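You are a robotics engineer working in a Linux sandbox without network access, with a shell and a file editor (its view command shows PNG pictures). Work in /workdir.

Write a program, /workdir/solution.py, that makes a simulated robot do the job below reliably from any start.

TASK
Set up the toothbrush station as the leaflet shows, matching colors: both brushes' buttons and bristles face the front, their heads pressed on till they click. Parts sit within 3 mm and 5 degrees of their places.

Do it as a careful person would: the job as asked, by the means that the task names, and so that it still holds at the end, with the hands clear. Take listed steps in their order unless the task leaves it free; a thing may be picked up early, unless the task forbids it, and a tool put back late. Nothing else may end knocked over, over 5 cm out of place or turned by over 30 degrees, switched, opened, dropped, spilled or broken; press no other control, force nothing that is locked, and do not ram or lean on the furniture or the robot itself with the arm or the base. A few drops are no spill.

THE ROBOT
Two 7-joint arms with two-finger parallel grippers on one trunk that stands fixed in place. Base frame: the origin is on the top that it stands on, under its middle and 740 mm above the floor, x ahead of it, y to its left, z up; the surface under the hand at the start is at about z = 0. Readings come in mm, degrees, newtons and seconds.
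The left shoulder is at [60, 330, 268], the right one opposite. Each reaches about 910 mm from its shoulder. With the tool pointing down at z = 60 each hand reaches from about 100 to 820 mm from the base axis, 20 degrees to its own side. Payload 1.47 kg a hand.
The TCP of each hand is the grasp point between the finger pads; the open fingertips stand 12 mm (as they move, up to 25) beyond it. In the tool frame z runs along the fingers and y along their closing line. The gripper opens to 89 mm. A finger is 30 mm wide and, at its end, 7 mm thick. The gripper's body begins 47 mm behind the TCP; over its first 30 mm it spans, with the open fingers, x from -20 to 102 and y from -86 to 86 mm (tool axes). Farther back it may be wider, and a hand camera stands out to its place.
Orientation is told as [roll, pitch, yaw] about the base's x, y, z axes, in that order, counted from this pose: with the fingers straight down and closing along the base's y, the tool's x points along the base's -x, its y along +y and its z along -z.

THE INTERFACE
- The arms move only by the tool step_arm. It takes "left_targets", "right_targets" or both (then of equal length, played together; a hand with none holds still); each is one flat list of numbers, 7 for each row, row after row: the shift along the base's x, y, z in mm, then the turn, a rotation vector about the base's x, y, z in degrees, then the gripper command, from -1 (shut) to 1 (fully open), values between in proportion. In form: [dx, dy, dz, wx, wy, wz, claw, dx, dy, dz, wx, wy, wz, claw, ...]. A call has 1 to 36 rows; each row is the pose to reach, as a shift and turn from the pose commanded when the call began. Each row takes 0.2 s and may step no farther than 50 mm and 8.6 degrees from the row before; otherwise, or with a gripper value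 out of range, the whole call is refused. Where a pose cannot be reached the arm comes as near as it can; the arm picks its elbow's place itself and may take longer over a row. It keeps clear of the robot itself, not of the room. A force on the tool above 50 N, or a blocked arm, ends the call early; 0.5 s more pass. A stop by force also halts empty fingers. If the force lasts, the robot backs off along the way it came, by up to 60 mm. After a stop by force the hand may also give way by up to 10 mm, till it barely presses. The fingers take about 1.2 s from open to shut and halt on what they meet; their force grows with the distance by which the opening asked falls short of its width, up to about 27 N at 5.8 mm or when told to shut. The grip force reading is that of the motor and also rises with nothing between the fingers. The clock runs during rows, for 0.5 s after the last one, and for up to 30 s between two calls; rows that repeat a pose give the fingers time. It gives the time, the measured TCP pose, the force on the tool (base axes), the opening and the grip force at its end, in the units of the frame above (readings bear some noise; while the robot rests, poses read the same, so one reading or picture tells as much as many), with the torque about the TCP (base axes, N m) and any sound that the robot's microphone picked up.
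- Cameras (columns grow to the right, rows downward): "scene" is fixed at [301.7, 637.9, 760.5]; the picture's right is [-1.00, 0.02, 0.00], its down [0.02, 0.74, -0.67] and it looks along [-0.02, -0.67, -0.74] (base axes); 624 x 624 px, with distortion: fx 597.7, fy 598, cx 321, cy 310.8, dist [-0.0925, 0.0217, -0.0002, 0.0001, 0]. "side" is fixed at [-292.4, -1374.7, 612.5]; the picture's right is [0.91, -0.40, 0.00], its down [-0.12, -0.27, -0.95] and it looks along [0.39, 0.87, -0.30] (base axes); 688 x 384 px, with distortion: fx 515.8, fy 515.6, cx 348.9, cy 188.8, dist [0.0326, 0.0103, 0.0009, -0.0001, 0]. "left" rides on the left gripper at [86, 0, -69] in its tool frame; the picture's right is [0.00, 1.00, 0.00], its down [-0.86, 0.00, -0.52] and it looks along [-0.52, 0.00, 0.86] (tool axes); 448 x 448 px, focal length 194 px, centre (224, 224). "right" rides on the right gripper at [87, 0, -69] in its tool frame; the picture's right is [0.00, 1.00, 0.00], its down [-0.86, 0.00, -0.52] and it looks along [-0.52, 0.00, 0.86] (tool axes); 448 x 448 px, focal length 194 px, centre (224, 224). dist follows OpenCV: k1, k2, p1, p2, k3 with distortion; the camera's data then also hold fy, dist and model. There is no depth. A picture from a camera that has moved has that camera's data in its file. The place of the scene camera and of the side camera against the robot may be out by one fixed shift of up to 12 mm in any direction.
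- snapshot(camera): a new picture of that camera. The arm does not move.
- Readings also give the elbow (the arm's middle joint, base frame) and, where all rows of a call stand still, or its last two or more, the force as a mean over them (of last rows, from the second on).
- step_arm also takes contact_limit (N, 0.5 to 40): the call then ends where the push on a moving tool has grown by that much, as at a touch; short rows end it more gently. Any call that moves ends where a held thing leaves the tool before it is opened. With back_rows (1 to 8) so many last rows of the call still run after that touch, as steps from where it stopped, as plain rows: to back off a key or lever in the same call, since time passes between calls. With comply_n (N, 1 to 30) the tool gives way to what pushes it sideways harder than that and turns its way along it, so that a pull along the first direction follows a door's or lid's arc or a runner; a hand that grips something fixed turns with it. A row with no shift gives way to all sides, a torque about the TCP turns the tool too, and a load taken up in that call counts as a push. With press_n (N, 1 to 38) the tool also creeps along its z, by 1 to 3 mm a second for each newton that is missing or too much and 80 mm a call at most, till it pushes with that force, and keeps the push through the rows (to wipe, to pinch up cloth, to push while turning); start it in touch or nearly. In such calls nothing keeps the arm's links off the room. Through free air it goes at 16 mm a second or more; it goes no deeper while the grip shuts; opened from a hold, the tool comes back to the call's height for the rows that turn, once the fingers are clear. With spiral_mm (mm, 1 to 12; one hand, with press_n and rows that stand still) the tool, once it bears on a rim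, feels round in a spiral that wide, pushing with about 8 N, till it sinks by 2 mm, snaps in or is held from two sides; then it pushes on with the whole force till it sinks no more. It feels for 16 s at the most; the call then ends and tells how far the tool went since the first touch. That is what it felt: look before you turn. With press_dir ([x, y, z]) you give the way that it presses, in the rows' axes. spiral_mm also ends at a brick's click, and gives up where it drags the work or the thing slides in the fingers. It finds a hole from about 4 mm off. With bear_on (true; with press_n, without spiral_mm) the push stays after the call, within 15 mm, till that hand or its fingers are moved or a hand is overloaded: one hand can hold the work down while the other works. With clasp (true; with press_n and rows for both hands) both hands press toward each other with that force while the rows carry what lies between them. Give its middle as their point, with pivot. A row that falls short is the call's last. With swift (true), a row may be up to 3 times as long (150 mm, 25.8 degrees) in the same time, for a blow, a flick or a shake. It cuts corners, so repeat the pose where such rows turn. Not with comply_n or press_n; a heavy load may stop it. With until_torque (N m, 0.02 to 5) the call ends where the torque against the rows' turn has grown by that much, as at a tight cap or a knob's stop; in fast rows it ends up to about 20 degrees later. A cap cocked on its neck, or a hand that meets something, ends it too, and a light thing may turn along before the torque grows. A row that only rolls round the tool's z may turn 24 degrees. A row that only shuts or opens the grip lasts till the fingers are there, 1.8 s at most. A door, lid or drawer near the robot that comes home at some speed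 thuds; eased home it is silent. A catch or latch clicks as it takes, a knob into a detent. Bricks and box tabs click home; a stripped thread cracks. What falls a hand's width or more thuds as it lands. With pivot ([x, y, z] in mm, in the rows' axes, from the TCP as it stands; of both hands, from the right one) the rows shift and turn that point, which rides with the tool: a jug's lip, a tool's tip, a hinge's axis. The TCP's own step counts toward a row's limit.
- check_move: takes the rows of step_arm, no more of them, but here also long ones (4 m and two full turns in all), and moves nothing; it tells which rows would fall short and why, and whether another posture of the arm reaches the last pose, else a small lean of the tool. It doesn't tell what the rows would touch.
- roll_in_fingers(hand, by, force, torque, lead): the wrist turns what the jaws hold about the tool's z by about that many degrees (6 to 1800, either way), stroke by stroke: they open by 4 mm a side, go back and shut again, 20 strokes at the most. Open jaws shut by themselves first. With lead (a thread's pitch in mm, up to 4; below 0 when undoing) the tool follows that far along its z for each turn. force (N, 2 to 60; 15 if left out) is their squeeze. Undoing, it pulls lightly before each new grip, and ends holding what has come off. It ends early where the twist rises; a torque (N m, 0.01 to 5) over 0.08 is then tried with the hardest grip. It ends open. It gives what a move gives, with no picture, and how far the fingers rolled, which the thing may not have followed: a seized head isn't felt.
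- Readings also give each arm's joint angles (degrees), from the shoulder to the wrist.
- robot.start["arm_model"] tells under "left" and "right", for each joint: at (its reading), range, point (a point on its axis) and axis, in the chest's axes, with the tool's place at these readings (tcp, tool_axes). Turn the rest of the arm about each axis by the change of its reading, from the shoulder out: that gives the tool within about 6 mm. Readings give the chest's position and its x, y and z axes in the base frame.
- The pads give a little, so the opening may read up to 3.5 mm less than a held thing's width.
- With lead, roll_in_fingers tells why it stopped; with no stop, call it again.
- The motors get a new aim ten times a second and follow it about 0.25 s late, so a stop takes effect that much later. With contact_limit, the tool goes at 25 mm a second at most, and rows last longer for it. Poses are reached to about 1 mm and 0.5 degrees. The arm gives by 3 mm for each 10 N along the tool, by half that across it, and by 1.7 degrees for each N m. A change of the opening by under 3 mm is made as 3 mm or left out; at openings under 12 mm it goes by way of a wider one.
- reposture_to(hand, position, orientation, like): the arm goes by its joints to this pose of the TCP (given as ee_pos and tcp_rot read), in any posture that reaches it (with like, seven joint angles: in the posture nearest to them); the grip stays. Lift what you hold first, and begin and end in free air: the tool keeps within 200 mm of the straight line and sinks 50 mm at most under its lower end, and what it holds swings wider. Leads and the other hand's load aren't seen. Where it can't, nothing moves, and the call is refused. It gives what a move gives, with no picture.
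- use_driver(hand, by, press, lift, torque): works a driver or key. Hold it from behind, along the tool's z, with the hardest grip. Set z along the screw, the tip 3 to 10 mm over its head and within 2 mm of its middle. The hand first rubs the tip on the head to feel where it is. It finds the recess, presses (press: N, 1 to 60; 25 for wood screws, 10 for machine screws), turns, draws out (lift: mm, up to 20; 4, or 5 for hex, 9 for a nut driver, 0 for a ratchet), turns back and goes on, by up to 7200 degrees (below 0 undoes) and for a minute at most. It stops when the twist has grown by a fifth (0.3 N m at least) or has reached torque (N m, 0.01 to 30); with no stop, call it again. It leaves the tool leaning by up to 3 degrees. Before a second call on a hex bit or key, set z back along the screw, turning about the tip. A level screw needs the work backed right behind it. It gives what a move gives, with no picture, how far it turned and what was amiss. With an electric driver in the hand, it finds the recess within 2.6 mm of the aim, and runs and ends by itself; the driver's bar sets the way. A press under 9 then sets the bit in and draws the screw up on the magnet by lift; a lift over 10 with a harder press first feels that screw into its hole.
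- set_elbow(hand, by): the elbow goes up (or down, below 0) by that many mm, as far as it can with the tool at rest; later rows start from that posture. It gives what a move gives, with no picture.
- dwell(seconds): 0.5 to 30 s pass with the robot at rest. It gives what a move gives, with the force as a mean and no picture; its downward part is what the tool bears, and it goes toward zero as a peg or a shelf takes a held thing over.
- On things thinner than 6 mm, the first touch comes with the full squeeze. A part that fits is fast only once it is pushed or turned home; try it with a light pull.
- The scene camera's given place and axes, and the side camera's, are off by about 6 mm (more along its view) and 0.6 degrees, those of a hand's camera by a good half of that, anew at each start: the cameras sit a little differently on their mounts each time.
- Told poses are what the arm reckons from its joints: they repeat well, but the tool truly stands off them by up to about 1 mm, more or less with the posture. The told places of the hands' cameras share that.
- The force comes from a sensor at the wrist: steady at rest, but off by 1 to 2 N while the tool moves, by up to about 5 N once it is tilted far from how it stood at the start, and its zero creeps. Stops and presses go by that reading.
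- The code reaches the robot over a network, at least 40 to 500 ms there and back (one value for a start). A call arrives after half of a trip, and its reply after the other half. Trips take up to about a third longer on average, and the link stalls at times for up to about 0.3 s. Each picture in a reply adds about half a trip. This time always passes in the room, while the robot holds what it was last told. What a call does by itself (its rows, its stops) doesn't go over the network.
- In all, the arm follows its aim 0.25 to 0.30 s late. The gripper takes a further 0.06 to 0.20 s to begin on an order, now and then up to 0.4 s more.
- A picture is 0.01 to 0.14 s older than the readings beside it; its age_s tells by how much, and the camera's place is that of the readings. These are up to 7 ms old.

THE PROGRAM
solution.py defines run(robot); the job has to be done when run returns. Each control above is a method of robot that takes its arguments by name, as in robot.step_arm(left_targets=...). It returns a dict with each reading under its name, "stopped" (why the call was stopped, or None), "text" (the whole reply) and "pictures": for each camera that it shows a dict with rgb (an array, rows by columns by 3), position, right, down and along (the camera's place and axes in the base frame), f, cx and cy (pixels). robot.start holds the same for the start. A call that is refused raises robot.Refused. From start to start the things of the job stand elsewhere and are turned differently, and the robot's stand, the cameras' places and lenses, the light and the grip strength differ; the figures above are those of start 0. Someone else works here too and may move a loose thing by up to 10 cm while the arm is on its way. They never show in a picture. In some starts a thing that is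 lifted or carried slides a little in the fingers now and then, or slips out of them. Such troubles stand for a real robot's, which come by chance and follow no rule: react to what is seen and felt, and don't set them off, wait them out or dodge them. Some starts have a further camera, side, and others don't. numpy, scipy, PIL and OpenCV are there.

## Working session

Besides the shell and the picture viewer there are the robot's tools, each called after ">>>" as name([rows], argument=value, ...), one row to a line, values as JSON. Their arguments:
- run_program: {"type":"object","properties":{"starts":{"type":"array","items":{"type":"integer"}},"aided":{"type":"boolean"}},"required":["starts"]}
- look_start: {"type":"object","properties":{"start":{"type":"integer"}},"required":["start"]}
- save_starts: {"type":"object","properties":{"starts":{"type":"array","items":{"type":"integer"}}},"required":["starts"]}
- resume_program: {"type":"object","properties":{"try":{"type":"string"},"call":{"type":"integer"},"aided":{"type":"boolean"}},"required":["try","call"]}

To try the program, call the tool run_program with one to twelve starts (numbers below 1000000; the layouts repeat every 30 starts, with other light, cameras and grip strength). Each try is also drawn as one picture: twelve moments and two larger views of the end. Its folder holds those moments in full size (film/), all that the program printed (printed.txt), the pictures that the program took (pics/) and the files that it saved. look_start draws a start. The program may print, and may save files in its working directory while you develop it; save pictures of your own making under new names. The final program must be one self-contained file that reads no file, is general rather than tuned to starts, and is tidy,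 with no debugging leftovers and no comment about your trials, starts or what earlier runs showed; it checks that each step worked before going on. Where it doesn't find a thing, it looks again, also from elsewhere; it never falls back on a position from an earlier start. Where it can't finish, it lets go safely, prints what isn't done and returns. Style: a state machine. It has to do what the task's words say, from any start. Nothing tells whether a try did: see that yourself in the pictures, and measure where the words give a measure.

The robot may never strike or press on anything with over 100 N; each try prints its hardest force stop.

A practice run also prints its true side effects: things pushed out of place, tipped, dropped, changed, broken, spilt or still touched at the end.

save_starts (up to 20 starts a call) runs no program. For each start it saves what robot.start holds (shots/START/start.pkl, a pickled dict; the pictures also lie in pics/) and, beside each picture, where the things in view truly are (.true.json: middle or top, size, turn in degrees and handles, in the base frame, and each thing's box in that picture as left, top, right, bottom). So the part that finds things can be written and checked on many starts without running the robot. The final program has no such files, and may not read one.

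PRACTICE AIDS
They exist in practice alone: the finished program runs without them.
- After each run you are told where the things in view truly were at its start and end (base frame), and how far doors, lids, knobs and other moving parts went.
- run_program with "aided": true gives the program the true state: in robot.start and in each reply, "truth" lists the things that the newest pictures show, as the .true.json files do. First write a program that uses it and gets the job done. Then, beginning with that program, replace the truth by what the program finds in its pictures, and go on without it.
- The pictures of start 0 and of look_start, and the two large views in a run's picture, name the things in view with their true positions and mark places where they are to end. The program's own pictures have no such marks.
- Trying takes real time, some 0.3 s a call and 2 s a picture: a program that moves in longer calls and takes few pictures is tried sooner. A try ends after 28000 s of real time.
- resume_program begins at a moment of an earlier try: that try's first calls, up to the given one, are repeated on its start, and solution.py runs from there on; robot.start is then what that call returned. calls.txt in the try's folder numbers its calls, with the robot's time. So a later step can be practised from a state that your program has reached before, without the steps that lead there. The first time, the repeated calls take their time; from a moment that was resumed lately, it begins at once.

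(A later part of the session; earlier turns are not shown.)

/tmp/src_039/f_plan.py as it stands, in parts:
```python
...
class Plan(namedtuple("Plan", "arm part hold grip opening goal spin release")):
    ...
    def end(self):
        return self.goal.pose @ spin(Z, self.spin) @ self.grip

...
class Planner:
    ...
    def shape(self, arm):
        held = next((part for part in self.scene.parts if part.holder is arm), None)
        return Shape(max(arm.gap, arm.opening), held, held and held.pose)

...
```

View /workdir/runs/039_start1019/film.png

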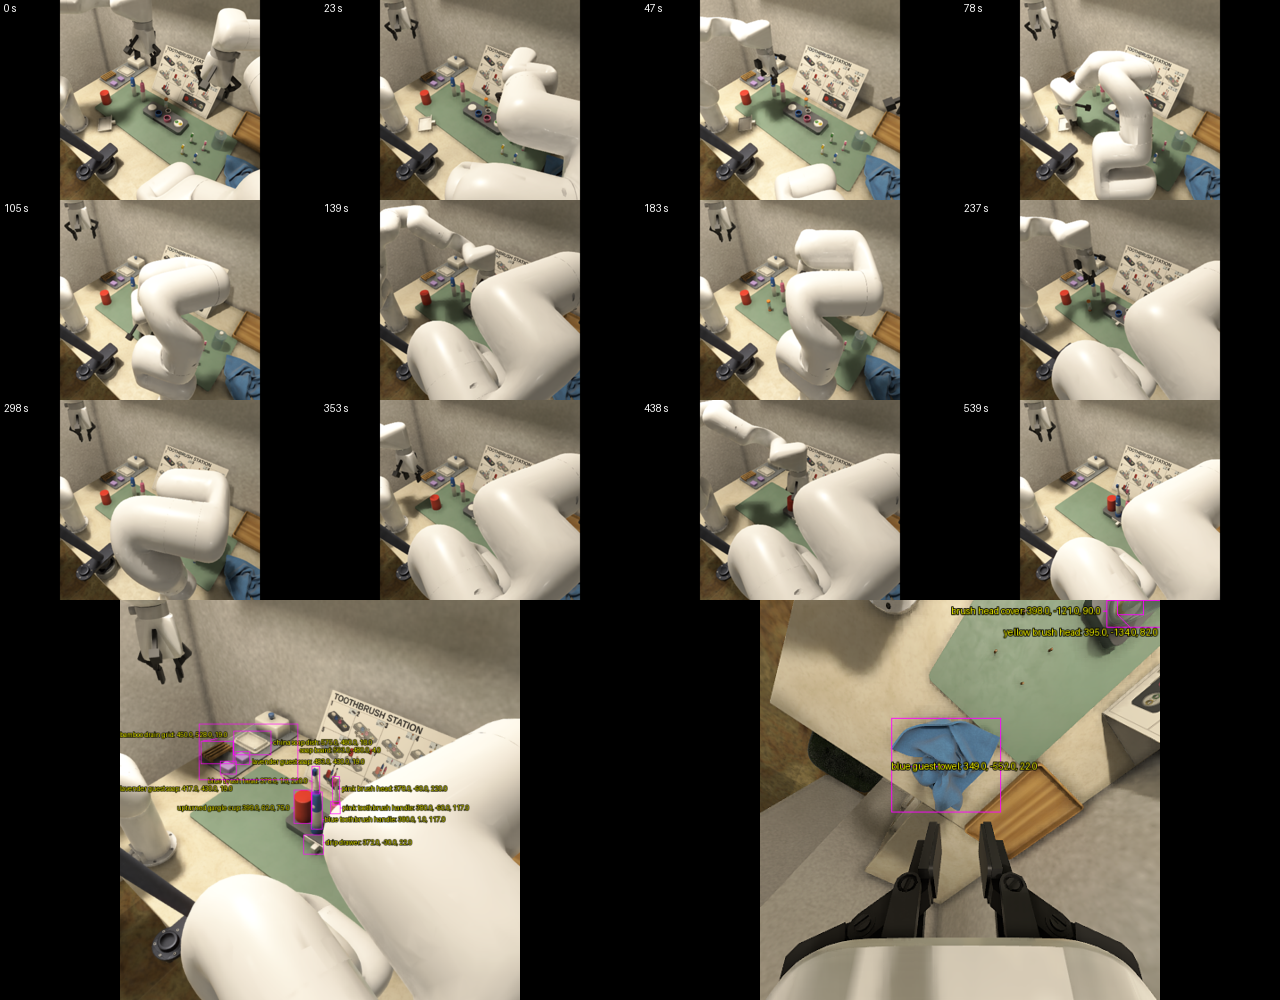

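```bash
cd /workdir; for s in 1010 1011 1012 1013 1014 1015 1016 1017 1018 1019; do echo -n "$s: pics "; ls runs/039_start$s/pics/*.png | wc -l; done; ls runs/039_start1019/pics/*.png | xargs -n1 basename | tr '\n' ' '; echo; cat dev/show.py; sed -n 1,446p src/g_job.py
```

```text
1010: pics 60
1011: pics 56
1012: pics 56
1013: pics 65
1014: pics 64
1015: pics 56
1016: pics 66
1017: pics 56
1018: pics 57
1019: pics 81
000_left.png 000_right.png 000_scene.png 000_side.png 006_right.png 011_right.png 016_right.png 021_right.png 027_left.png 032_left.png 037_left.png 042_left.png 049_right.png 051_right.png 058_right.png 063_right.png 067_right.png 069_right.png 080_right.png 085_left.png 088_left.png 093_left.png 097_left.png 103_right.png 108_right.png 112_right.png 117_right.png 122_right.png 126_right.png 131_right.png 136_left.png 141_left.png 145_left.png 149_left.png 154_left.png 156_left.png 161_left.png 165_left.png 170_right.png 172_right.png 177_right.png 181_right.png 184_right.png 186_right.png 191_right.png 195_right.png 199_right.png 201_right.png 205_right.png 210_right.png 214_left.png 216_left.png 221_left.png 225_left.png 229_left.png 233_left.png 235_left.png 239_left.png 243_left.png 247_left.png 249_left.png 253_left.png 258_left.png 261_left.png 263_left.png 267_left.png 272_left.png 276_right.png 278_right.png 283_right.png 289_right.png 292_right.png 294_right.png 299_right.png 305_right.png 309_right.png 312_right.png 315_right.png 318_right.png 324_right.png 328_right.png 
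"""python show.py RUN n1 n2 ... : pictures of a tape with the beliefs that followed drawn in"""
from tp import *
import re, os
def logfile(run): return next(f for f in (f'/workdir/runs/{run}/log.txt',f'/workdir/runs/{run}/printed.txt') if os.path.exists(f))
def mounts(run,cams):
    m=[eval(l.split('mounts')[1]) for l in open(logfile(run)) if l.strip().startswith('mounts')]
    if m: cams["right"].mount,cams["left"].mount=map(np.array,m[min(1,len(m)-1)])
class Hand:
    def __init__(s,n): s.name=n
def scene_of(belief):
    sc=Scene()
    for t in [sc.board,sc.base]+sc.parts:
        t.pose,h,t.placed=belief[t.name]; t.holder=h and Hand(h)
        if h: t.pivot=np.array(t.holds[0].at,float)
    return sc
if __name__=='__main__':
    run=sys.argv[1]; S,cams=shots(run); mounts(run,cams); ims=[]; raw='raw' in sys.argv; sca=next((float(a[1:]) for a in sys.argv if a[0]=='x'),2)
    for s in S:
        if str(s.n) in sys.argv[2:]:
            sc=scene_of(s.belief)
            im=overlay(s.view,sc.known(),s=2) if not raw else np.ascontiguousarray(cv2.resize(s.view.rgb[::-1,::-1,::-1].astype(np.uint8),None,fx=2,fy=2,interpolation=cv2.INTER_CUBIC))
            im=cv2.resize(im,None,fx=sca/2,fy=sca/2,interpolation=cv2.INTER_AREA); cv2.putText(im,f'{s.n} {s.hand} {s.state}',(5,20),0,.6,(0,0,255),2); ims.append(im)
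    sheet(ims,min(len(ims),max(1,int(2000/448/sca))))


# ---------------------------------------------------------------------- the job

TOUCH = 6
PRESSES = (16, 24, 32)
TRIES_A_PART = 24

# Where a hand stands to look the board over, from the base and toward its own side: x, y, z, yaw, pitch.
OUTLOOKS = ((-100, 250, 260, 15, 0), (-160, 110, 235, 5, -25), (-40, 60, 235, 90, 0), (-60, 190, 240, 170, 0))
# Where it stands to look round one place.
CLOSE_LOOKS = ((-40, 0, 225, 20, 0), (0, -40, 225, 90, 0), (40, 0, 225, 170, 0))
# Where it stands to see each side of a standing part.
SIDE_LOOKS = ((-135, 0, 225, 10, 0), (0, -135, 225, 90, 0), (125, 0, 225, 180, 0), (0, 135, 225, 270, 0))
# Where a part that meets its seat's rim is tried next, in mm along and across the line of sight.
HOPS = 1.8 * np.array([(0, 0), (0, 0), (1, 0), (-1, 0), (0.5, 0.9), (-0.5, -0.9), (0.5, -0.9), (-0.5, 0.9), (2, 0),
                       (-2, 0), (0, 0), (1.5, 0.9), (-1.5, -0.9), (1.5, -0.9), (-1.5, 0.9), (3, 0), (-3, 0)])


class Job:
    """The state machine. Each state is a method that gives the next state, or None at the end."""

    def __init__(self, robot):
        self.robot, readings = robot, dict(robot.start)
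        self.arms = [Arm(robot, readings, "right", -1), Arm(robot, readings, "left", 1)]
        self.scene = Scene()
        self.planner = Planner(self.scene, self.arms, self.make_way)
        self.views = [self.view(arm, robot.start["pictures"][arm.name]) for arm in self.arms]
        self.plan, self.pickup, self.ending, self.surveyed = None, 0, False, False
        self.tries, self.searches, self.studies, self.setbacks = Counter(), Counter(), Counter(), Counter()

    def run(self):
        state = self.find_station
        while state:
            try:
                state = state()
            except (Halted, self.robot.Refused):
                state = self.recover

    # ------------------------------------------------------------------ what the states share

    @property
    def held(self):
        return next((part for part in self.scene.parts if part.holder), None)

    def view(self, arm, picture):
        hands = {each.name: (gripper(round(each.gap)), each.tool) for each in self.arms}
        return View(arm.camera, picture, arm.tool, hands)

    def look(self, arm):
        reply = self.robot.snapshot(camera=arm.name)
        arm.readings.update(reply)
        return self.view(arm, reply["pictures"][arm.name])

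    def park(self, arm):
        rest = tool_pose((330, 470 * arm.side, 380), 50 * arm.side)
        if distance(arm.aim, rest) > 10:
            arm.move(self.planner.route(arm, rest, CRUISE, 45))

    def make_way(self, arm):
        self.park(next(other for other in self.arms if other is not arm))

    def go(self, arm, goal, lowest=CRUISE, stride=45):
        """Brings a hand to a pose, with the other arm out of its way."""
        self.make_way(arm)
        arm.move(self.planner.route(arm, goal, lowest, stride), stride)
        arm.lift_elbow()

    def views_round(self, arm, centre, outlooks):
        """Pictures from those of these places round a centre that the arm reaches."""
        for x, y, z, yaw, pitch in outlooks:
            at = centre[0] + x, centre[1] + y * arm.side, max(z, self.scene.unknown_height() + 50)
            tool = tool_pose(at, yaw * arm.side, pitch)
            tool = self.planner.clear_above(arm, tool)
            if tool is None:
                continue
            self.make_way(arm)
            if not arm.reaches(tool):
                self.park(arm)
            if arm.reaches(tool):
                self.go(arm, tool)
                yield self.look(arm)

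    def goal(self):
        """The plan's goal; a seat is taken from where it was seen last."""
        return self.planner.seat_goals(self.plan.part)[0] if self.plan.goal.length else self.plan.goal

    def tool_at(self, out):
        """The tool's pose with the held part so far out from its goal."""
        goal = self.goal()
        return pose(-goal.way * out) @ goal.pose @ spin(Z, self.plan.spin) @ inverse(self.plan.part.pose)

    def still_out(self):
        return float((self.tool_at(0) - self.plan.arm.tool)[:3, 3] @ self.goal().way)

    def has_slipped(self):
        return self.plan.arm.gap < min(self.plan.hold.width / 2, 9)

    def let_go(self, opening):
        """Opens the fingers, leaves the part where they held it, and draws the hand back."""
        arm, part = self.plan.arm, self.plan.part
        if part.holder:
            part.pose, part.holder, part.pivot = arm.tool @ part.pose, None, part.middle
        arm.set_opening(opening)
        arm.move([backed(arm.aim, 15), backed(arm.aim, BACK_OUT)], 25)

    # ------------------------------------------------------------------ finding things

    def find_station(self):
        """Finds the board and the base in the first pictures, or else in further ones from high up."""
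        scene = self.scene
        for arm in (*self.arms, None):
            scene.find_board(self.views)
            choices = self.views, *([view] for view in self.views)
            if scene.board.pose is not None and any(scene.locate(scene.base, views) for views in choices):
                scene.calibrate(self.views, [scene.board, scene.base], (10, 6, 3, 1.5))
                return self.survey
            if arm:
                arm.move([tool_pose((300, 170 * arm.side, 380))])
                self.views.append(self.look(arm))
        return self.finish

    def survey(self):
        """Looks the board over with each hand, learns how the cameras sit, and finds the parts."""
        scene = self.scene
        for arm in self.arms:
            self.views += self.views_round(arm, scene.base.centre, OUTLOOKS)
        scene.find_board(self.views)
        scene.calibrate(self.views, [scene.base], (10, 6, 3, 1.5))
        for part in scene.missing():
            scene.locate(part, self.views)
        scene.calibrate(self.views, scene.known(scene.board), (2.5, 1.5))
        scene.pegs = [part.pose[:3, 3] for part in scene.known() if part.name.endswith("head")]
        self.surveyed = True
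        return self.choose

    def find(self):
        """Looks for a missing thing: round where it was seen last, then all over the board."""
        scene = self.scene
        thing = min(scene.missing(), key=lambda t: self.searches[t])
        busy = self.held and self.held.holder
        self.searches[thing] += 1
        if thing in scene.last_seen and self.searches[thing] == 1:
            near = apply(scene.last_seen[thing], thing.middle)
            arm = min(self.arms, key=lambda each: each.strain(tool_pose((*near[:2], CRUISE), 90 * each.side))
                      + 6 * (each is busy) + 12 * each.camera.is_dazzled)
            views = list(self.views_round(arm, near, CLOSE_LOOKS))
        else:
            near, centre = None, scene.board.centre + (40 - 45 * self.searches[thing] % 90, 0, 0)
            views = [view for arm in self.arms for view in self.views_round(arm, centre, OUTLOOKS)]
        if views:
            scene.search(views, near, wary=self.searches[thing] < 3)
        self.searches = Counter({lost: self.searches[lost] for lost in scene.missing()})
        if self.held and self.searches[scene.base] > 3:
            scene.base.pose = scene.last_seen[scene.base]
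            return self.give_up
        return self.replan if self.held else self.choose

    # ------------------------------------------------------------------ one part

    def choose(self):
        """Plans for the first part in the leaflet's order that is not in its place."""
        scene = self.scene
        part = next((part for part in scene.parts if not part.placed), None)
        if self.ending:
            return self.finish
        needed = [thing for thing in scene.missing() if thing in (part, scene.base)]
        if any(self.searches[thing] < (4 if thing in needed else 2) for thing in scene.missing()):
            return self.find
        if part is None:
            return self.inspect
        self.tries[part] += 1
        self.setbacks.clear()
        if needed or self.tries[part] > TRIES_A_PART:
            return self.finish
        self.plan = self.planner.next_step(part)
        if self.plan and self.plan.hold is SHUT:
            return self.nudge
        if self.plan:
            return self.study if self.has_to_study() else self.approach
        self.tries[part] += 5
        scene.forget(part)
        return self.find

    def has_to_study(self):
        plan = self.plan
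        return plan.by_sight and plan.goal.length and not plan.part.mark_seen and self.studies[plan.part] < 3

    def study(self):
        """Looks at a standing part from one side after another, till its mark tells which way it faces."""
        part, views = self.plan.part, []
        self.studies[part] += 1
        for view in self.views_round(self.plan.arm, part.centre, SIDE_LOOKS):
            views.append(view)
            if self.scene.notice_moves(view) or self.scene.read_mark(part, views):
                break
        return self.choose

    def nudge(self):
        """Pushes a part that can't be taken where it lies out into the open, and looks for it there."""
        plan, arm, part = self.plan, self.plan.arm, self.plan.part
        start, arm.opening = part.pose @ plan.grip, plan.release
        self.go(arm, raised(start, BACK_OUT))
        if self.scene.notice_moves(self.look(arm)):
            return self.choose
        arm.set_opening(0)
        if not arm.push([start], TOUCH)["stopped"]:
            arm.push([plan.end], TOUCH)
        part.pose = arm.tool @ inverse(plan.grip)
        self.scene.forget(part)
        arm.move([raised(arm.aim, BACK_OUT)], 25)
        arm.set_opening(plan.release)
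        return self.choose

    def approach(self):
        """Looks at the part from close by, and again just before the fingers pass it, as it may have been moved."""
        plan, arm, part, scene = self.plan, self.plan.arm, self.plan.part, self.scene
        arm.opening = plan.opening
        self.go(arm, backed(part.pose @ plan.grip, look_distance(part, plan.grip, plan.opening)))
        view = self.look(arm)
        if not self.is_still_there(view) or scene.notice_moves(view):
            return self.choose
        if scene.is_staged(part):
            part.pose = pose((*part.pose[:2, 3], scene.base.pose[2, 3])) @ upright(pose(-part.pose[:3, 3]) @ part.pose)
        measured = part.pose
        arm.move([backed(measured @ plan.grip, bite(part, plan.grip, plan.opening) + out) for out in (35, 10)], 25)
        if not self.is_still_there(self.look(arm)):
            return self.choose
        part.pose = measured
        return self.grasp

    def is_still_there(self, view):
        """Measures the part that is to be taken, and says whether the plan for it holds.

        Its spin doesn't matter if it is taken where it is round, only to be set down elsewhere.
        """
        plan, part, before = self.plan, self.plan.part, self.plan.part.pose
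        if not self.scene.confirm(part, view, LEVEL):
            return not self.scene.distrust(part, view)
        if plan.by_sight and not plan.goal.length:
            part.pose = part.pose @ spin(Z, -lean_and_yaw(inverse(before) @ part.pose)[1])
        part.mark_seen &= distance(before, part.pose) < 8
        return distance(before, part.pose) < 5 and angle_between(before, part.pose) < 12 and not self.has_to_study()

    def grasp(self):
        """Feels its way down to the part, shuts the fingers and checks their gap."""
        plan, arm, part = self.plan, self.plan.arm, self.plan.part
        tool, ready = part.pose @ plan.grip, self.scene.is_engaged(part) or self.scene.is_staged(part)
        arm.push([tool], TOUCH)
        held = inverse(arm.tool) @ part.pose
        if distance(arm.tool, tool) < 3:
            arm.set_opening(0)
        slack = min(0.9 + 0.2 * self.planner.failures[part, arm, plan.hold], 4) if plan.hold.flat else 4
        if abs(arm.gap - plan.hold.width) > slack:
            self.planner.failures[part, arm, plan.hold] += 4
            self.scene.forget(part)
            self.let_go(plan.opening)
            return self.choose
        part.mark_seen &= lean(part.pose) < 20
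        part.pose, part.holder = pose(-Y * apply(held, plan.hold.at)[1]) @ held, arm
        part.pivot = np.array(plan.hold.at, float)
        self.pickup = arm.aim[2, 3]
        return self.insert if ready and plan.goal.length else self.carry

    def carry(self):
        """Lifts the part clear and brings it before its goal."""
        lowest, self.pickup = self.pickup + 35, 0
        self.go(self.plan.arm, raised(self.tool_at(self.goal().hover), 20 * (1 + self.goal().way[2])), lowest, 30)
        return self.lose if self.has_slipped() else self.align

    def align(self):
        """Measures the part in the fingers and its goal in one picture."""
        plan, scene = self.plan, self.scene
        view = self.look(plan.arm)
        if self.has_slipped():
            return self.lose
        if scene.notice_moves(view):
            return self.replan
        if not scene.measure_held(plan.part, plan.hold, view):
            return self.put_down if plan.goal.length else self.insert
        grip = inverse(plan.part.pose)
        return self.replan if distance(grip, plan.grip) > 6 or angle_between(grip, plan.grip) > 5 else self.insert

    def replan(self):
        """Plans anew for the held part, after it has slid or something has moved."""
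        plan, scene = self.plan, self.scene
        if any(not self.searches[thing] for thing in scene.missing()) or scene.base.pose is None:
            return self.find
        self.setbacks["replan"] += 1
        if not plan.goal.length or self.setbacks["replan"] > 6 or plan.part.seat.on.pose is None:
            return self.put_down
        held = plan._replace(grip=inverse(plan.part.pose))
        self.plan = self.planner.plan(plan.part, self.planner.seat_goals(plan.part), 90, held) or plan
        return self.put_down if self.plan is plan else self.carry

    def put_down(self):
        """Plans to set the held part down at a free place, to be taken afresh; at the worst just as it is held."""
        plan, part, planner = self.plan._replace(grip=inverse(self.plan.part.pose)), self.plan.part, self.planner
        place = plan.arm.tool @ part.pose
        self.setbacks["put down"] += 1
        as_held = planner.free_goals(part, place[:3, 3], pose(-place[:3, 3]) @ place)
        if self.setbacks["put down"] > 3 or not as_held:
            self.lower()
            self.scene.forget(part)
            return self.choose
        plans = (planner.plan(part, goals(part, place[:3, 3]), 140, plan)
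                 for goals in (planner.free_goals, planner.lying_goals))
        self.plan = next(filter(None, plans), plan._replace(goal=as_held[0], spin=0))
        return self.carry

    def insert(self):
        """Feels the part into its seat, or down onto the board."""
        plan, arm, goal = self.plan, self.plan.arm, self.goal()
        sight = unit(np.cross(goal.way, np.cross(arm.tool[:3, :3] @ (-0.5, 0, 0.87), goal.way)))
        hop = pose(HOPS[self.setbacks["rim"]] @ (sight, np.cross(goal.way, sight)) * bool(goal.length))
        start, reply = max(self.still_out(), 2), {"stopped": None}
        if plan.part.slides and start > goal.length > 0:
            arm.move([hop @ self.tool_at(start)], 10)
            start = goal.length - 10
            reply = arm.push([hop @ self.tool_at(start)], TOUCH / 2, 1)
        for stretch in ((start, -5), (-20,)):
            if not reply["stopped"]:
                reply = arm.push([hop @ self.tool_at(out) for out in stretch], TOUCH)
        plan.part.clicked |= plan.part.clicks and has_clicked(reply)
        if self.has_slipped():
            return self.lose
        if goal.length and self.still_out() > (3 if plan.part.slides else goal.length - 3.5):
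            return self.back_off
        return self.press if goal.length and plan.part.clicks else self.release

    def back_off(self):
        """The part has met its seat's rim: that tells how far it hangs out, and it is tried a little aside."""
        arm, part, goal = self.plan.arm, self.plan.part, self.goal()
        early = self.still_out() - goal.length
        if 2 < early < 15:
            part.pose = inverse(arm.tool) @ pose(goal.way * early) @ arm.tool @ part.pose
        self.setbacks["rim"] += 1
        spent = self.setbacks["rim"] == len(HOPS)
        afresh = spent or early >= 15 or not HOPS[self.setbacks["rim"]].any()
        arm.move([pose(-goal.way * max(5, (goal.hover - self.still_out()) * afresh)) @ arm.aim], 20)
        if spent:
            self.setbacks["rim"] = 0
            return self.put_down
        if self.setbacks["rim"] == len(HOPS) // 2 + 2:
            self.scene.forget(self.scene.base)
            return self.find
        return self.align if afresh else self.insert

    def press(self):
        """Presses a head on, harder each time, till it clicks."""
        arm, part = self.plan.arm, self.plan.part
        for limit in PRESSES:
            if not part.clicked:
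                deeper = max(self.still_out(), 0) + 0.3 * limit + 2.5
                part.clicked = has_clicked(arm.push([pose(self.goal().way * deeper) @ arm.aim], limit))
        return self.release

    def release(self):
        plan, goal = self.plan, self.goal()
        self.let_go(plan.release)
        rest = self.scene.seat_pose(plan.part) if goal.length else goal.pose
        shift = (rest - plan.part.pose)[:3, 3]
        plan.part.pose = pose(shift * np.maximum(abs(goal.way), Z).round()) @ plan.part.pose
        return self.verify

    def verify(self):
        """Looks whether the part has stayed where it was put, and is in its place."""
        part, scene = self.plan.part, self.scene
        view = self.look(self.plan.arm)
        if scene.confirm(part, view, SEATED if self.plan.goal.length else LEVEL):
            part.placed = scene.is_in_place(part, min(1.5, 0.5 * (self.tries[part] - 1)))
        else:
            scene.forget(part)
        scene.notice_moves(view)
        return self.choose

    def lose(self):
        """The part has left the fingers."""
        arm, part = self.plan.arm, self.plan.part
        part.pose, arm.opening = arm.tool @ part.pose, self.plan.release
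        self.scene.forget(part)
        arm.set_opening(arm.opening)
        return self.choose

    # ------------------------------------------------------------------ trouble, and the end

    def recover(self):
        """A move was stopped, fell short or was refused."""
        self.tries["halts"] += 1
        if self.held:
            with suppress(self.robot.Refused):
                self.plan.arm.set_opening(0)
            if self.has_slipped():
                return self.lose
        if self.tries["halts"] > 15:
            return self.give_up
        if self.held:
            self.setbacks["halt"] += 1
            return self.carry if self.setbacks["halt"] == 1 else self.put_down
        if self.plan:
            self.planner.failures[self.plan.part, self.plan.arm, self.plan.hold] += 4
            self.planner.failures[self.plan.part, self.plan.arm] += 4
            with suppress(Halted, self.robot.Refused):
                self.park(self.plan.arm)
        return self.choose if self.surveyed else self.find_station

    def give_up(self):
        """Sets down what is held before it ends."""
        first, self.ending = not self.ending, True
        return self.put_down if first and self.held else self.finish

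    def inspect(self):
        """A last look at the whole station from the front."""
        scene, arm = self.scene, self.plan.arm
        for view in self.views_round(arm, scene.base.centre, [(-170, 0, 250, 10, -25)]):
            if not scene.notice_moves(view):
                for part in scene.parts:
                    if part.placed and scene.is_bare(part) and scene.confirm(part, view, SEATED):
                        part.placed = scene.is_in_place(part, 1.5)
        self.tries["inspections"] += 1
        done = all(part.placed for part in scene.parts) and not scene.missing()
        return self.finish if done or self.tries["inspections"] > 3 else self.choose

    def finish(self):
        """Lowers and lets go of what is still held, takes the hands away and tells what is not done."""
        for step in (self.lower, *(partial(self.park, arm) for arm in self.arms)):
            with suppress(Halted, self.robot.Refused):
                step()
        left = [part.name for part in self.scene.parts if not part.placed]
        print("Not in place: " + ", ".join(left) if left else "The toothbrush station is set up.")

    def lower(self):
        if self.held:
            arm = self.held.holder
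            for _ in range(4):
                if arm.push([raised(arm.aim, -90)], TOUCH)["stopped"]:
                    break
            self.let_go(self.plan.release)


def has_clicked(reply):
    return bool(re.search("snap|click", str(reply.get("heard"))))


def run(robot):
    Job(robot).run()
```

```bash
cd /workdir; cat > /tmp/sheet.py <<'E'
import sys,glob,cv2,numpy as np,os
def tile(f,s,label):
    im=cv2.resize(cv2.imread(f)[::-1,::-1].copy(),(s,s),interpolation=cv2.INTER_AREA); cv2.putText(im,label,(4,16),0,.5,(0,0,255),2); return im
def sheet(ims,c,out):
    while len(ims)%c: ims.append(np.zeros_like(ims[0]))
    cv2.imwrite(out,np.vstack([np.hstack(ims[i:i+c]) for i in range(0,len(ims),c)]))
if sys.argv[1]=='end':
    sheet([tile(sorted(glob.glob(f'runs/039_start{s}/pics/*.png'))[-1],390,str(s)) for s in range(1010,1020)],5,'/tmp/end.png')
else:
    fs=[f for f in sorted(glob.glob(f'runs/039_start{sys.argv[1]}/pics/*.png')) if int(sys.argv[2])<=int(os.path.basename(f)[:3])<=int(sys.argv[3])]
    sheet([tile(f,int(sys.argv[4]),os.path.basename(f)[:-4]) for f in fs],2000//int(sys.argv[4]),f'/tmp/s{sys.argv[1]}.png')
E
python /tmp/sheet.py end; python /tmp/sheet.py 1019 45 170 330
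for s in 1010 1011 1012 1013 1014 1015 1016 1017 1018 1019; do echo -n "$s: "; ls runs/039_start$s/pics/*.png | xargs -n1 basename | sed 's/_right.png/R/;s/_left.png/L/;s/^0*//' | grep -v scene | grep -v side | tr '\n' ' '; echo; done
```

```text
1010: L R 6R 10R 15R 19R 25L 30L 34L 39L 45R 47R 52R 57R 63L 65L 76L 80L 82L 87L 92L 97R 99R 104R 108R 113R 115R 120R 125R 128R 130R 135R 140R 143R 145R 150R 155R 160L 162L 166L 171L 174L 176L 181L 185L 189L 191L 195L 200L 204R 206R 211R 218R 222R 224R 228R 234R 238R 
1011: L R 10R 14R 19R 23R 29L 34L 38L 43L 47L 50L 55L 60L 66R 68R 79R 82R 84R 89R 94R 98R 100R 105R 109R 113R 115R 120R 124R 128R 130R 134R 139R 144L 146L 150L 155L 158L 160L 165L 170L 173L 175L 180L 184L 189R 191R 195R 202R 205R 207R 212R 218R 222R 
1012: L R 6R 10R 15R 19R 25L 30L 34L 39L 48L 50L 56L 61L 66L 68L 79L 84L 86L 91L 96L 101R 103R 108R 113R 116R 118R 123R 128R 131R 134R 138R 143R 148L 150L 155L 159L 162L 165L 169L 174L 177L 179L 184L 188L 193R 195R 200R 206R 209R 211R 216R 222R 227R 
1013: L R 6R 11R 16R 20R 27L 32L 37L 41L 47L 49L 54L 59L 65R 67R 78R 84L 87L 92L 96L 100L 102L 107L 111L 116L 121R 123R 127R 132R 136R 138R 142R 147R 150R 155R 159R 163R 167R 169R 173R 178R 182L 185L 189L 194L 197L 199L 204L 208L 211L 213L 218L 222L 227R 229R 233R 241R 244R 246R 251R 258R 262R 
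1014: L R 6R 10R 15R 19R 26L 31L 36L 40L 46L 52L 57L 61L 66L 68L 75L 80L 84L 86L 96L 101L 103L 108L 113L 116L 119L 124L 128L 133R 135R 140R 145R 148R 150R 155R 159R 163R 165R 169R 174R 178L 181L 185L 190L 193L 195L 200L 204L 207L 209L 214L 218L 223R 225R 229R 237R 240R 242R 247R 254R 258R 
1015: L R 6R 11R 16R 21R 27L 32L 37L 42L 48R 50R 56R 61R 66R 68R 79R 84L 87L 92L 97L 102R 104R 109R 113R 117R 119R 124R 128R 132R 134R 138R 143R 148L 150L 155L 159L 162L 165L 169L 174L 177L 179L 184L 188L 193R 195R 200R 206R 209R 211R 216R 223R 227R 
1016: L R 6R 11R 16R 20R 27L 32L 37L 41L 48R 50R 55R 60R 64R 66R 77R 82L 85L 90L 95L 100R 102R 107R 111R 115R 117R 122R 126R 130R 132R 137R 141R 146L 148L 158L 162L 167L 170L 172L 177L 182L 185L 187L 192L 196L 199L 201L 211L 215L 220L 223L 225L 230L 234L 238R 241R 245R 252R 255R 257R 261R 268R 272R 
1017: L R 6R 10R 15R 19R 25L 30L 34L 39L 45R 47R 52R 57R 62R 64R 75R 80L 83L 88L 92L 97R 99R 104R 109R 112R 114R 119R 124R 127R 129R 134R 139R 144L 146L 151L 155L 158L 160L 165L 170L 173L 175L 180L 184L 189R 191R 195R 202R 205R 207R 212R 218R 222R 
1018: L R 6R 11R 16R 22R 28L 33L 39L 44L 51R 54R 60R 65R 69R 71R 82R 87L 89L 94L 98L 102L 108R 110R 115R 119R 123R 125R 130R 134R 138R 140R 144R 149R 154L 156L 161L 165L 168L 171L 175L 180L 183L 185L 190L 194L 199R 201R 206R 213R 216R 219R 223R 230R 234R 
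1019: L R 6R 11R 16R 21R 27L 32L 37L 42L 49R 51R 58R 63R 67R 69R 80R 85L 88L 93L 97L 103R 108R 112R 117R 122R 126R 131R 136L 141L 145L 149L 154L 156L 161L 165L 170R 172R 177R 181R 184R 186R 191R 195R 199R 201R 205R 210R 214L 216L 221L 225L 229L 233L 235L 239L 243L 247L 249L 253L 258L 261L 263L 267L 272L 276R 278R 283R 289R 292R 294R 299R 305R 309R 312R 315R 318R 324R 328R 
```

View /tmp/end.png

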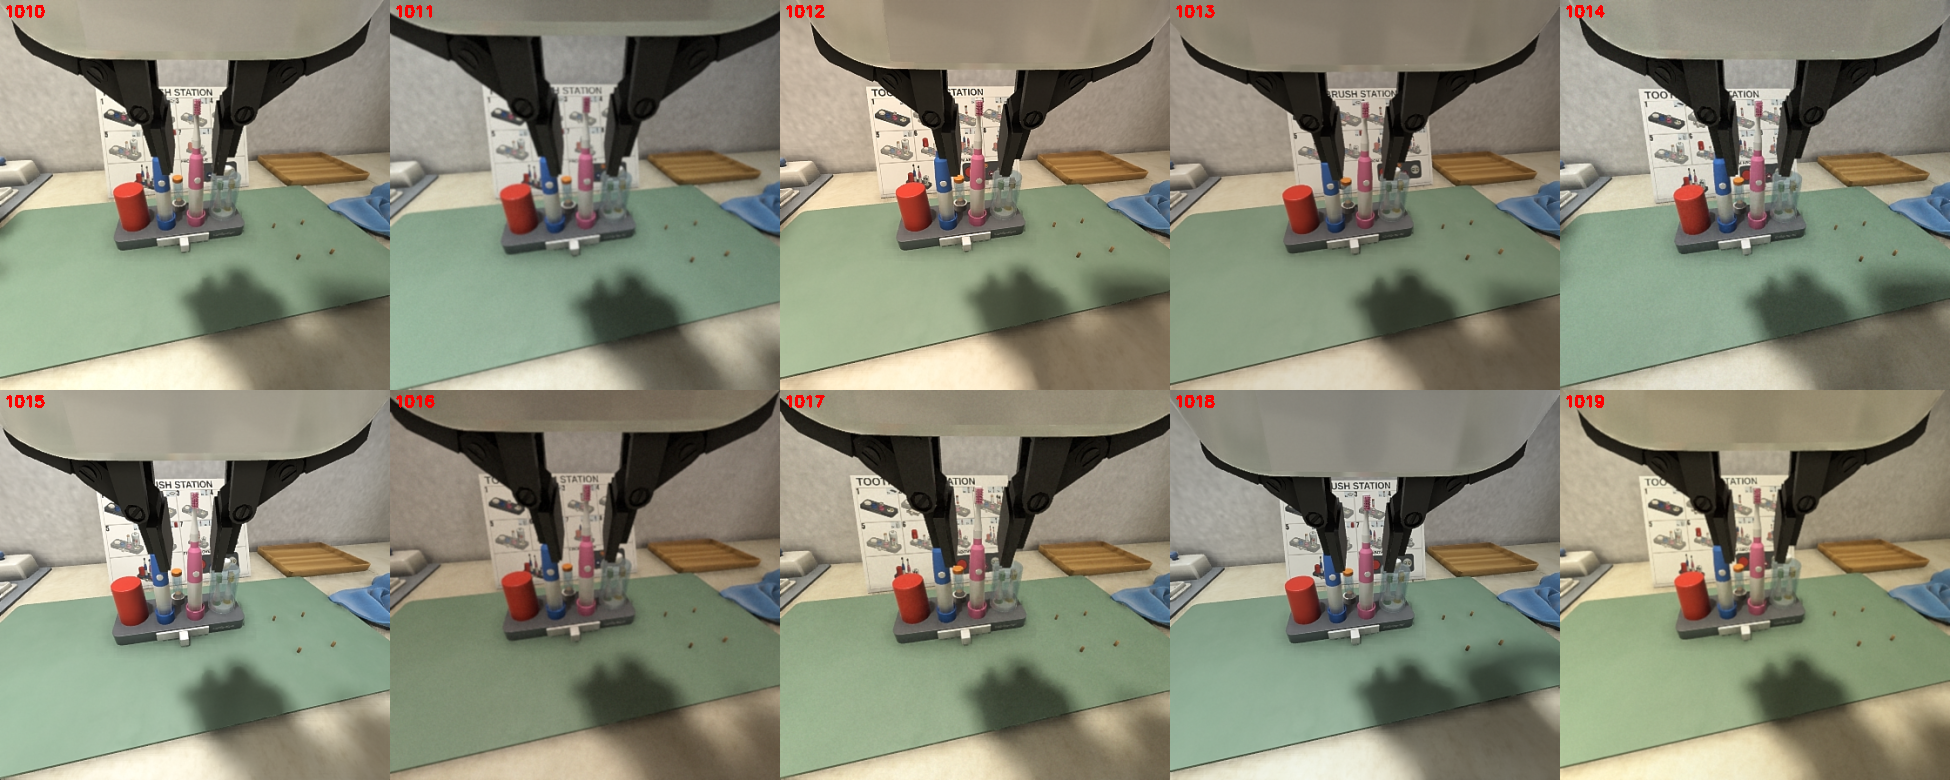

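View /tmp/s1019.png

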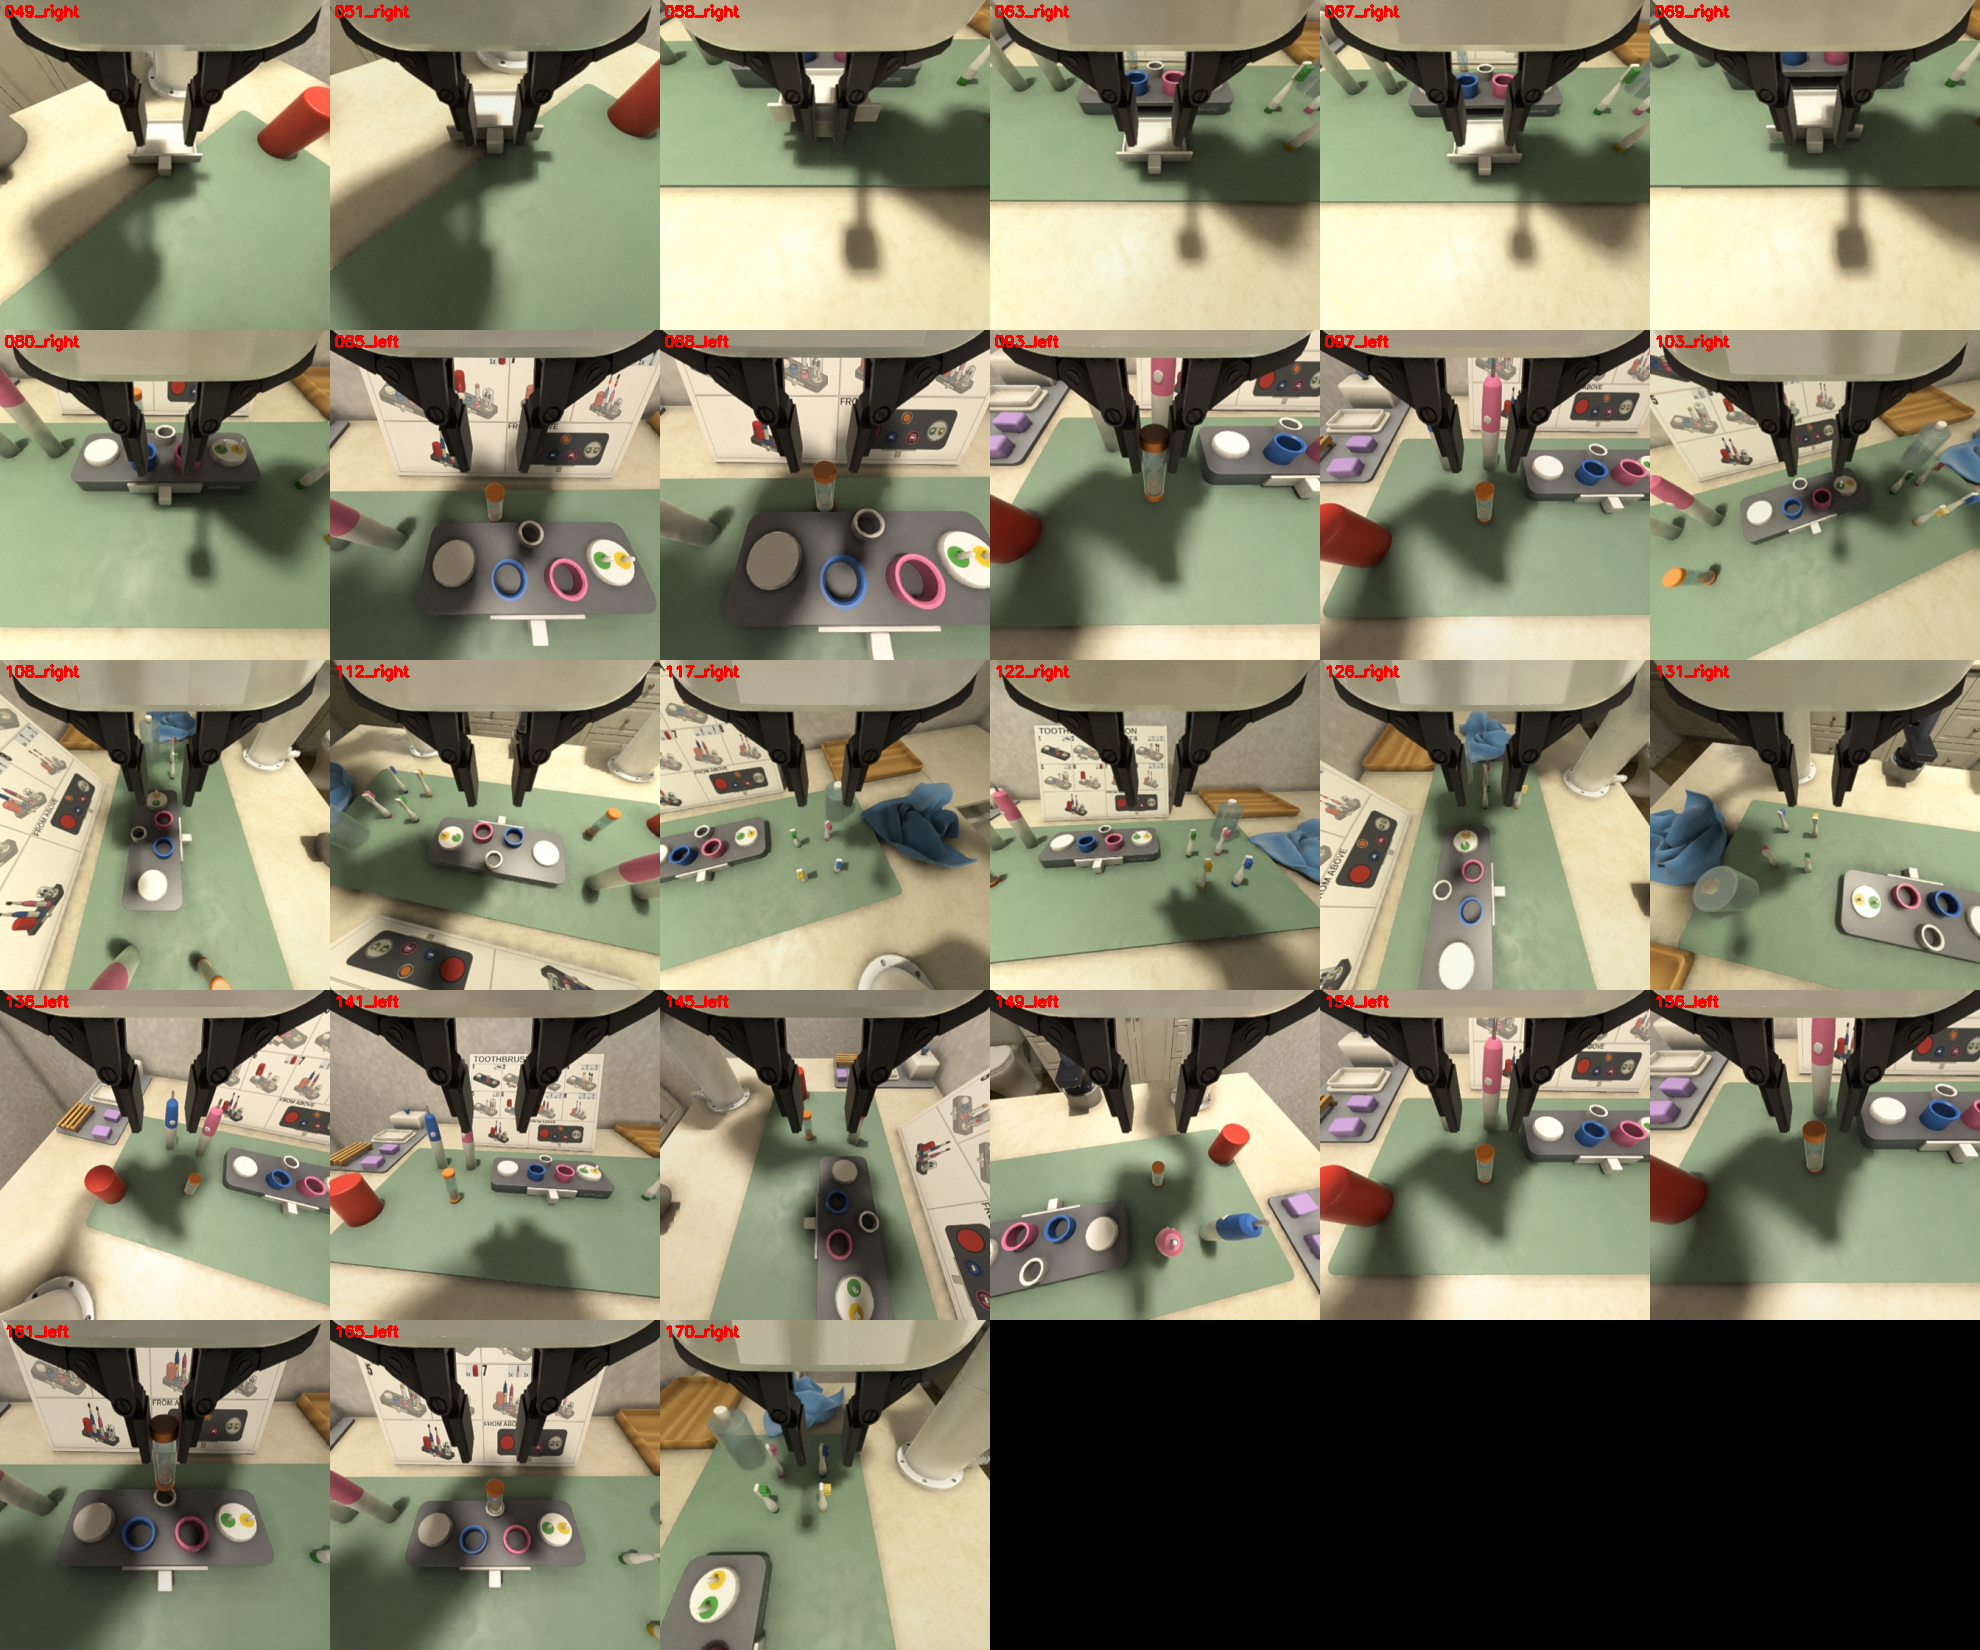

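```bash
cd /workdir; python /tmp/sheet.py 1013 42 200 245; python /tmp/sheet.py 1014 42 135 280; python /tmp/sheet.py 1016 140 240 280; python /tmp/sheet.py 1010 60 200 245; python /tmp/sheet.py 1019 168 330 245; python /tmp/sheet.py 1018 80 125 245; python - <<'E'
import cv2,numpy as np
def st(fs,o):
    ims=[cv2.imread(f) for f in fs]; w=max(i.shape[1] for i in ims)
    cv2.imwrite(o,np.vstack([np.pad(i,((0,12),(0,w-i.shape[1]),(0,0)),constant_values=255) for i in ims]))
st(['/tmp/s1014.png','/tmp/s1016.png'],'/tmp/a.png'); st(['/tmp/s1013.png','/tmp/s1010.png'],'/tmp/b.png'); st(['/tmp/s1019.png','/tmp/s1018.png'],'/tmp/c.png')
E
```

```text
(no output)
```

View /tmp/a.png

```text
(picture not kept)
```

View /tmp/b.png

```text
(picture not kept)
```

View /tmp/c.png

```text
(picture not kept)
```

```bash
cd /workdir; md5sum solution.py; awk '$1>=124 && $1<=140 || $1>=170 && $1<=184' runs/039_start1016/calls.txt | tr '\n' ';'
```

```text
acb96e4749912003e7f275d5b6ef7873  solution.py
124 228.3 s step_arm;125 229.2 s step_arm;126 231.1 s step_arm;127 231.3 s check_move;128 231.5 s check_move;129 233.8 s step_arm;130 234.0 s snapshot;131 234.3 s check_move;132 234.5 s check_move;133 238.6 s step_arm;134 238.8 s snapshot;135 239.1 s check_move;136 239.3 s check_move;137 243.6 s step_arm;138 243.8 s snapshot;139 245.7 s check_move;140 252.0 s step_arm;170 305.2 s step_arm;171 306.7 s step_arm;172 308.3 s step_arm;173 309.2 s step_arm;174 310.7 s step_arm;175 310.9 s check_move;176 311.0 s check_move;177 313.9 s step_arm;178 314.1 s snapshot;179 314.5 s check_move;180 314.6 s check_move;181 318.8 s step_arm;182 318.9 s snapshot;183 319.2 s check_move;184 319.4 s check_move;
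```

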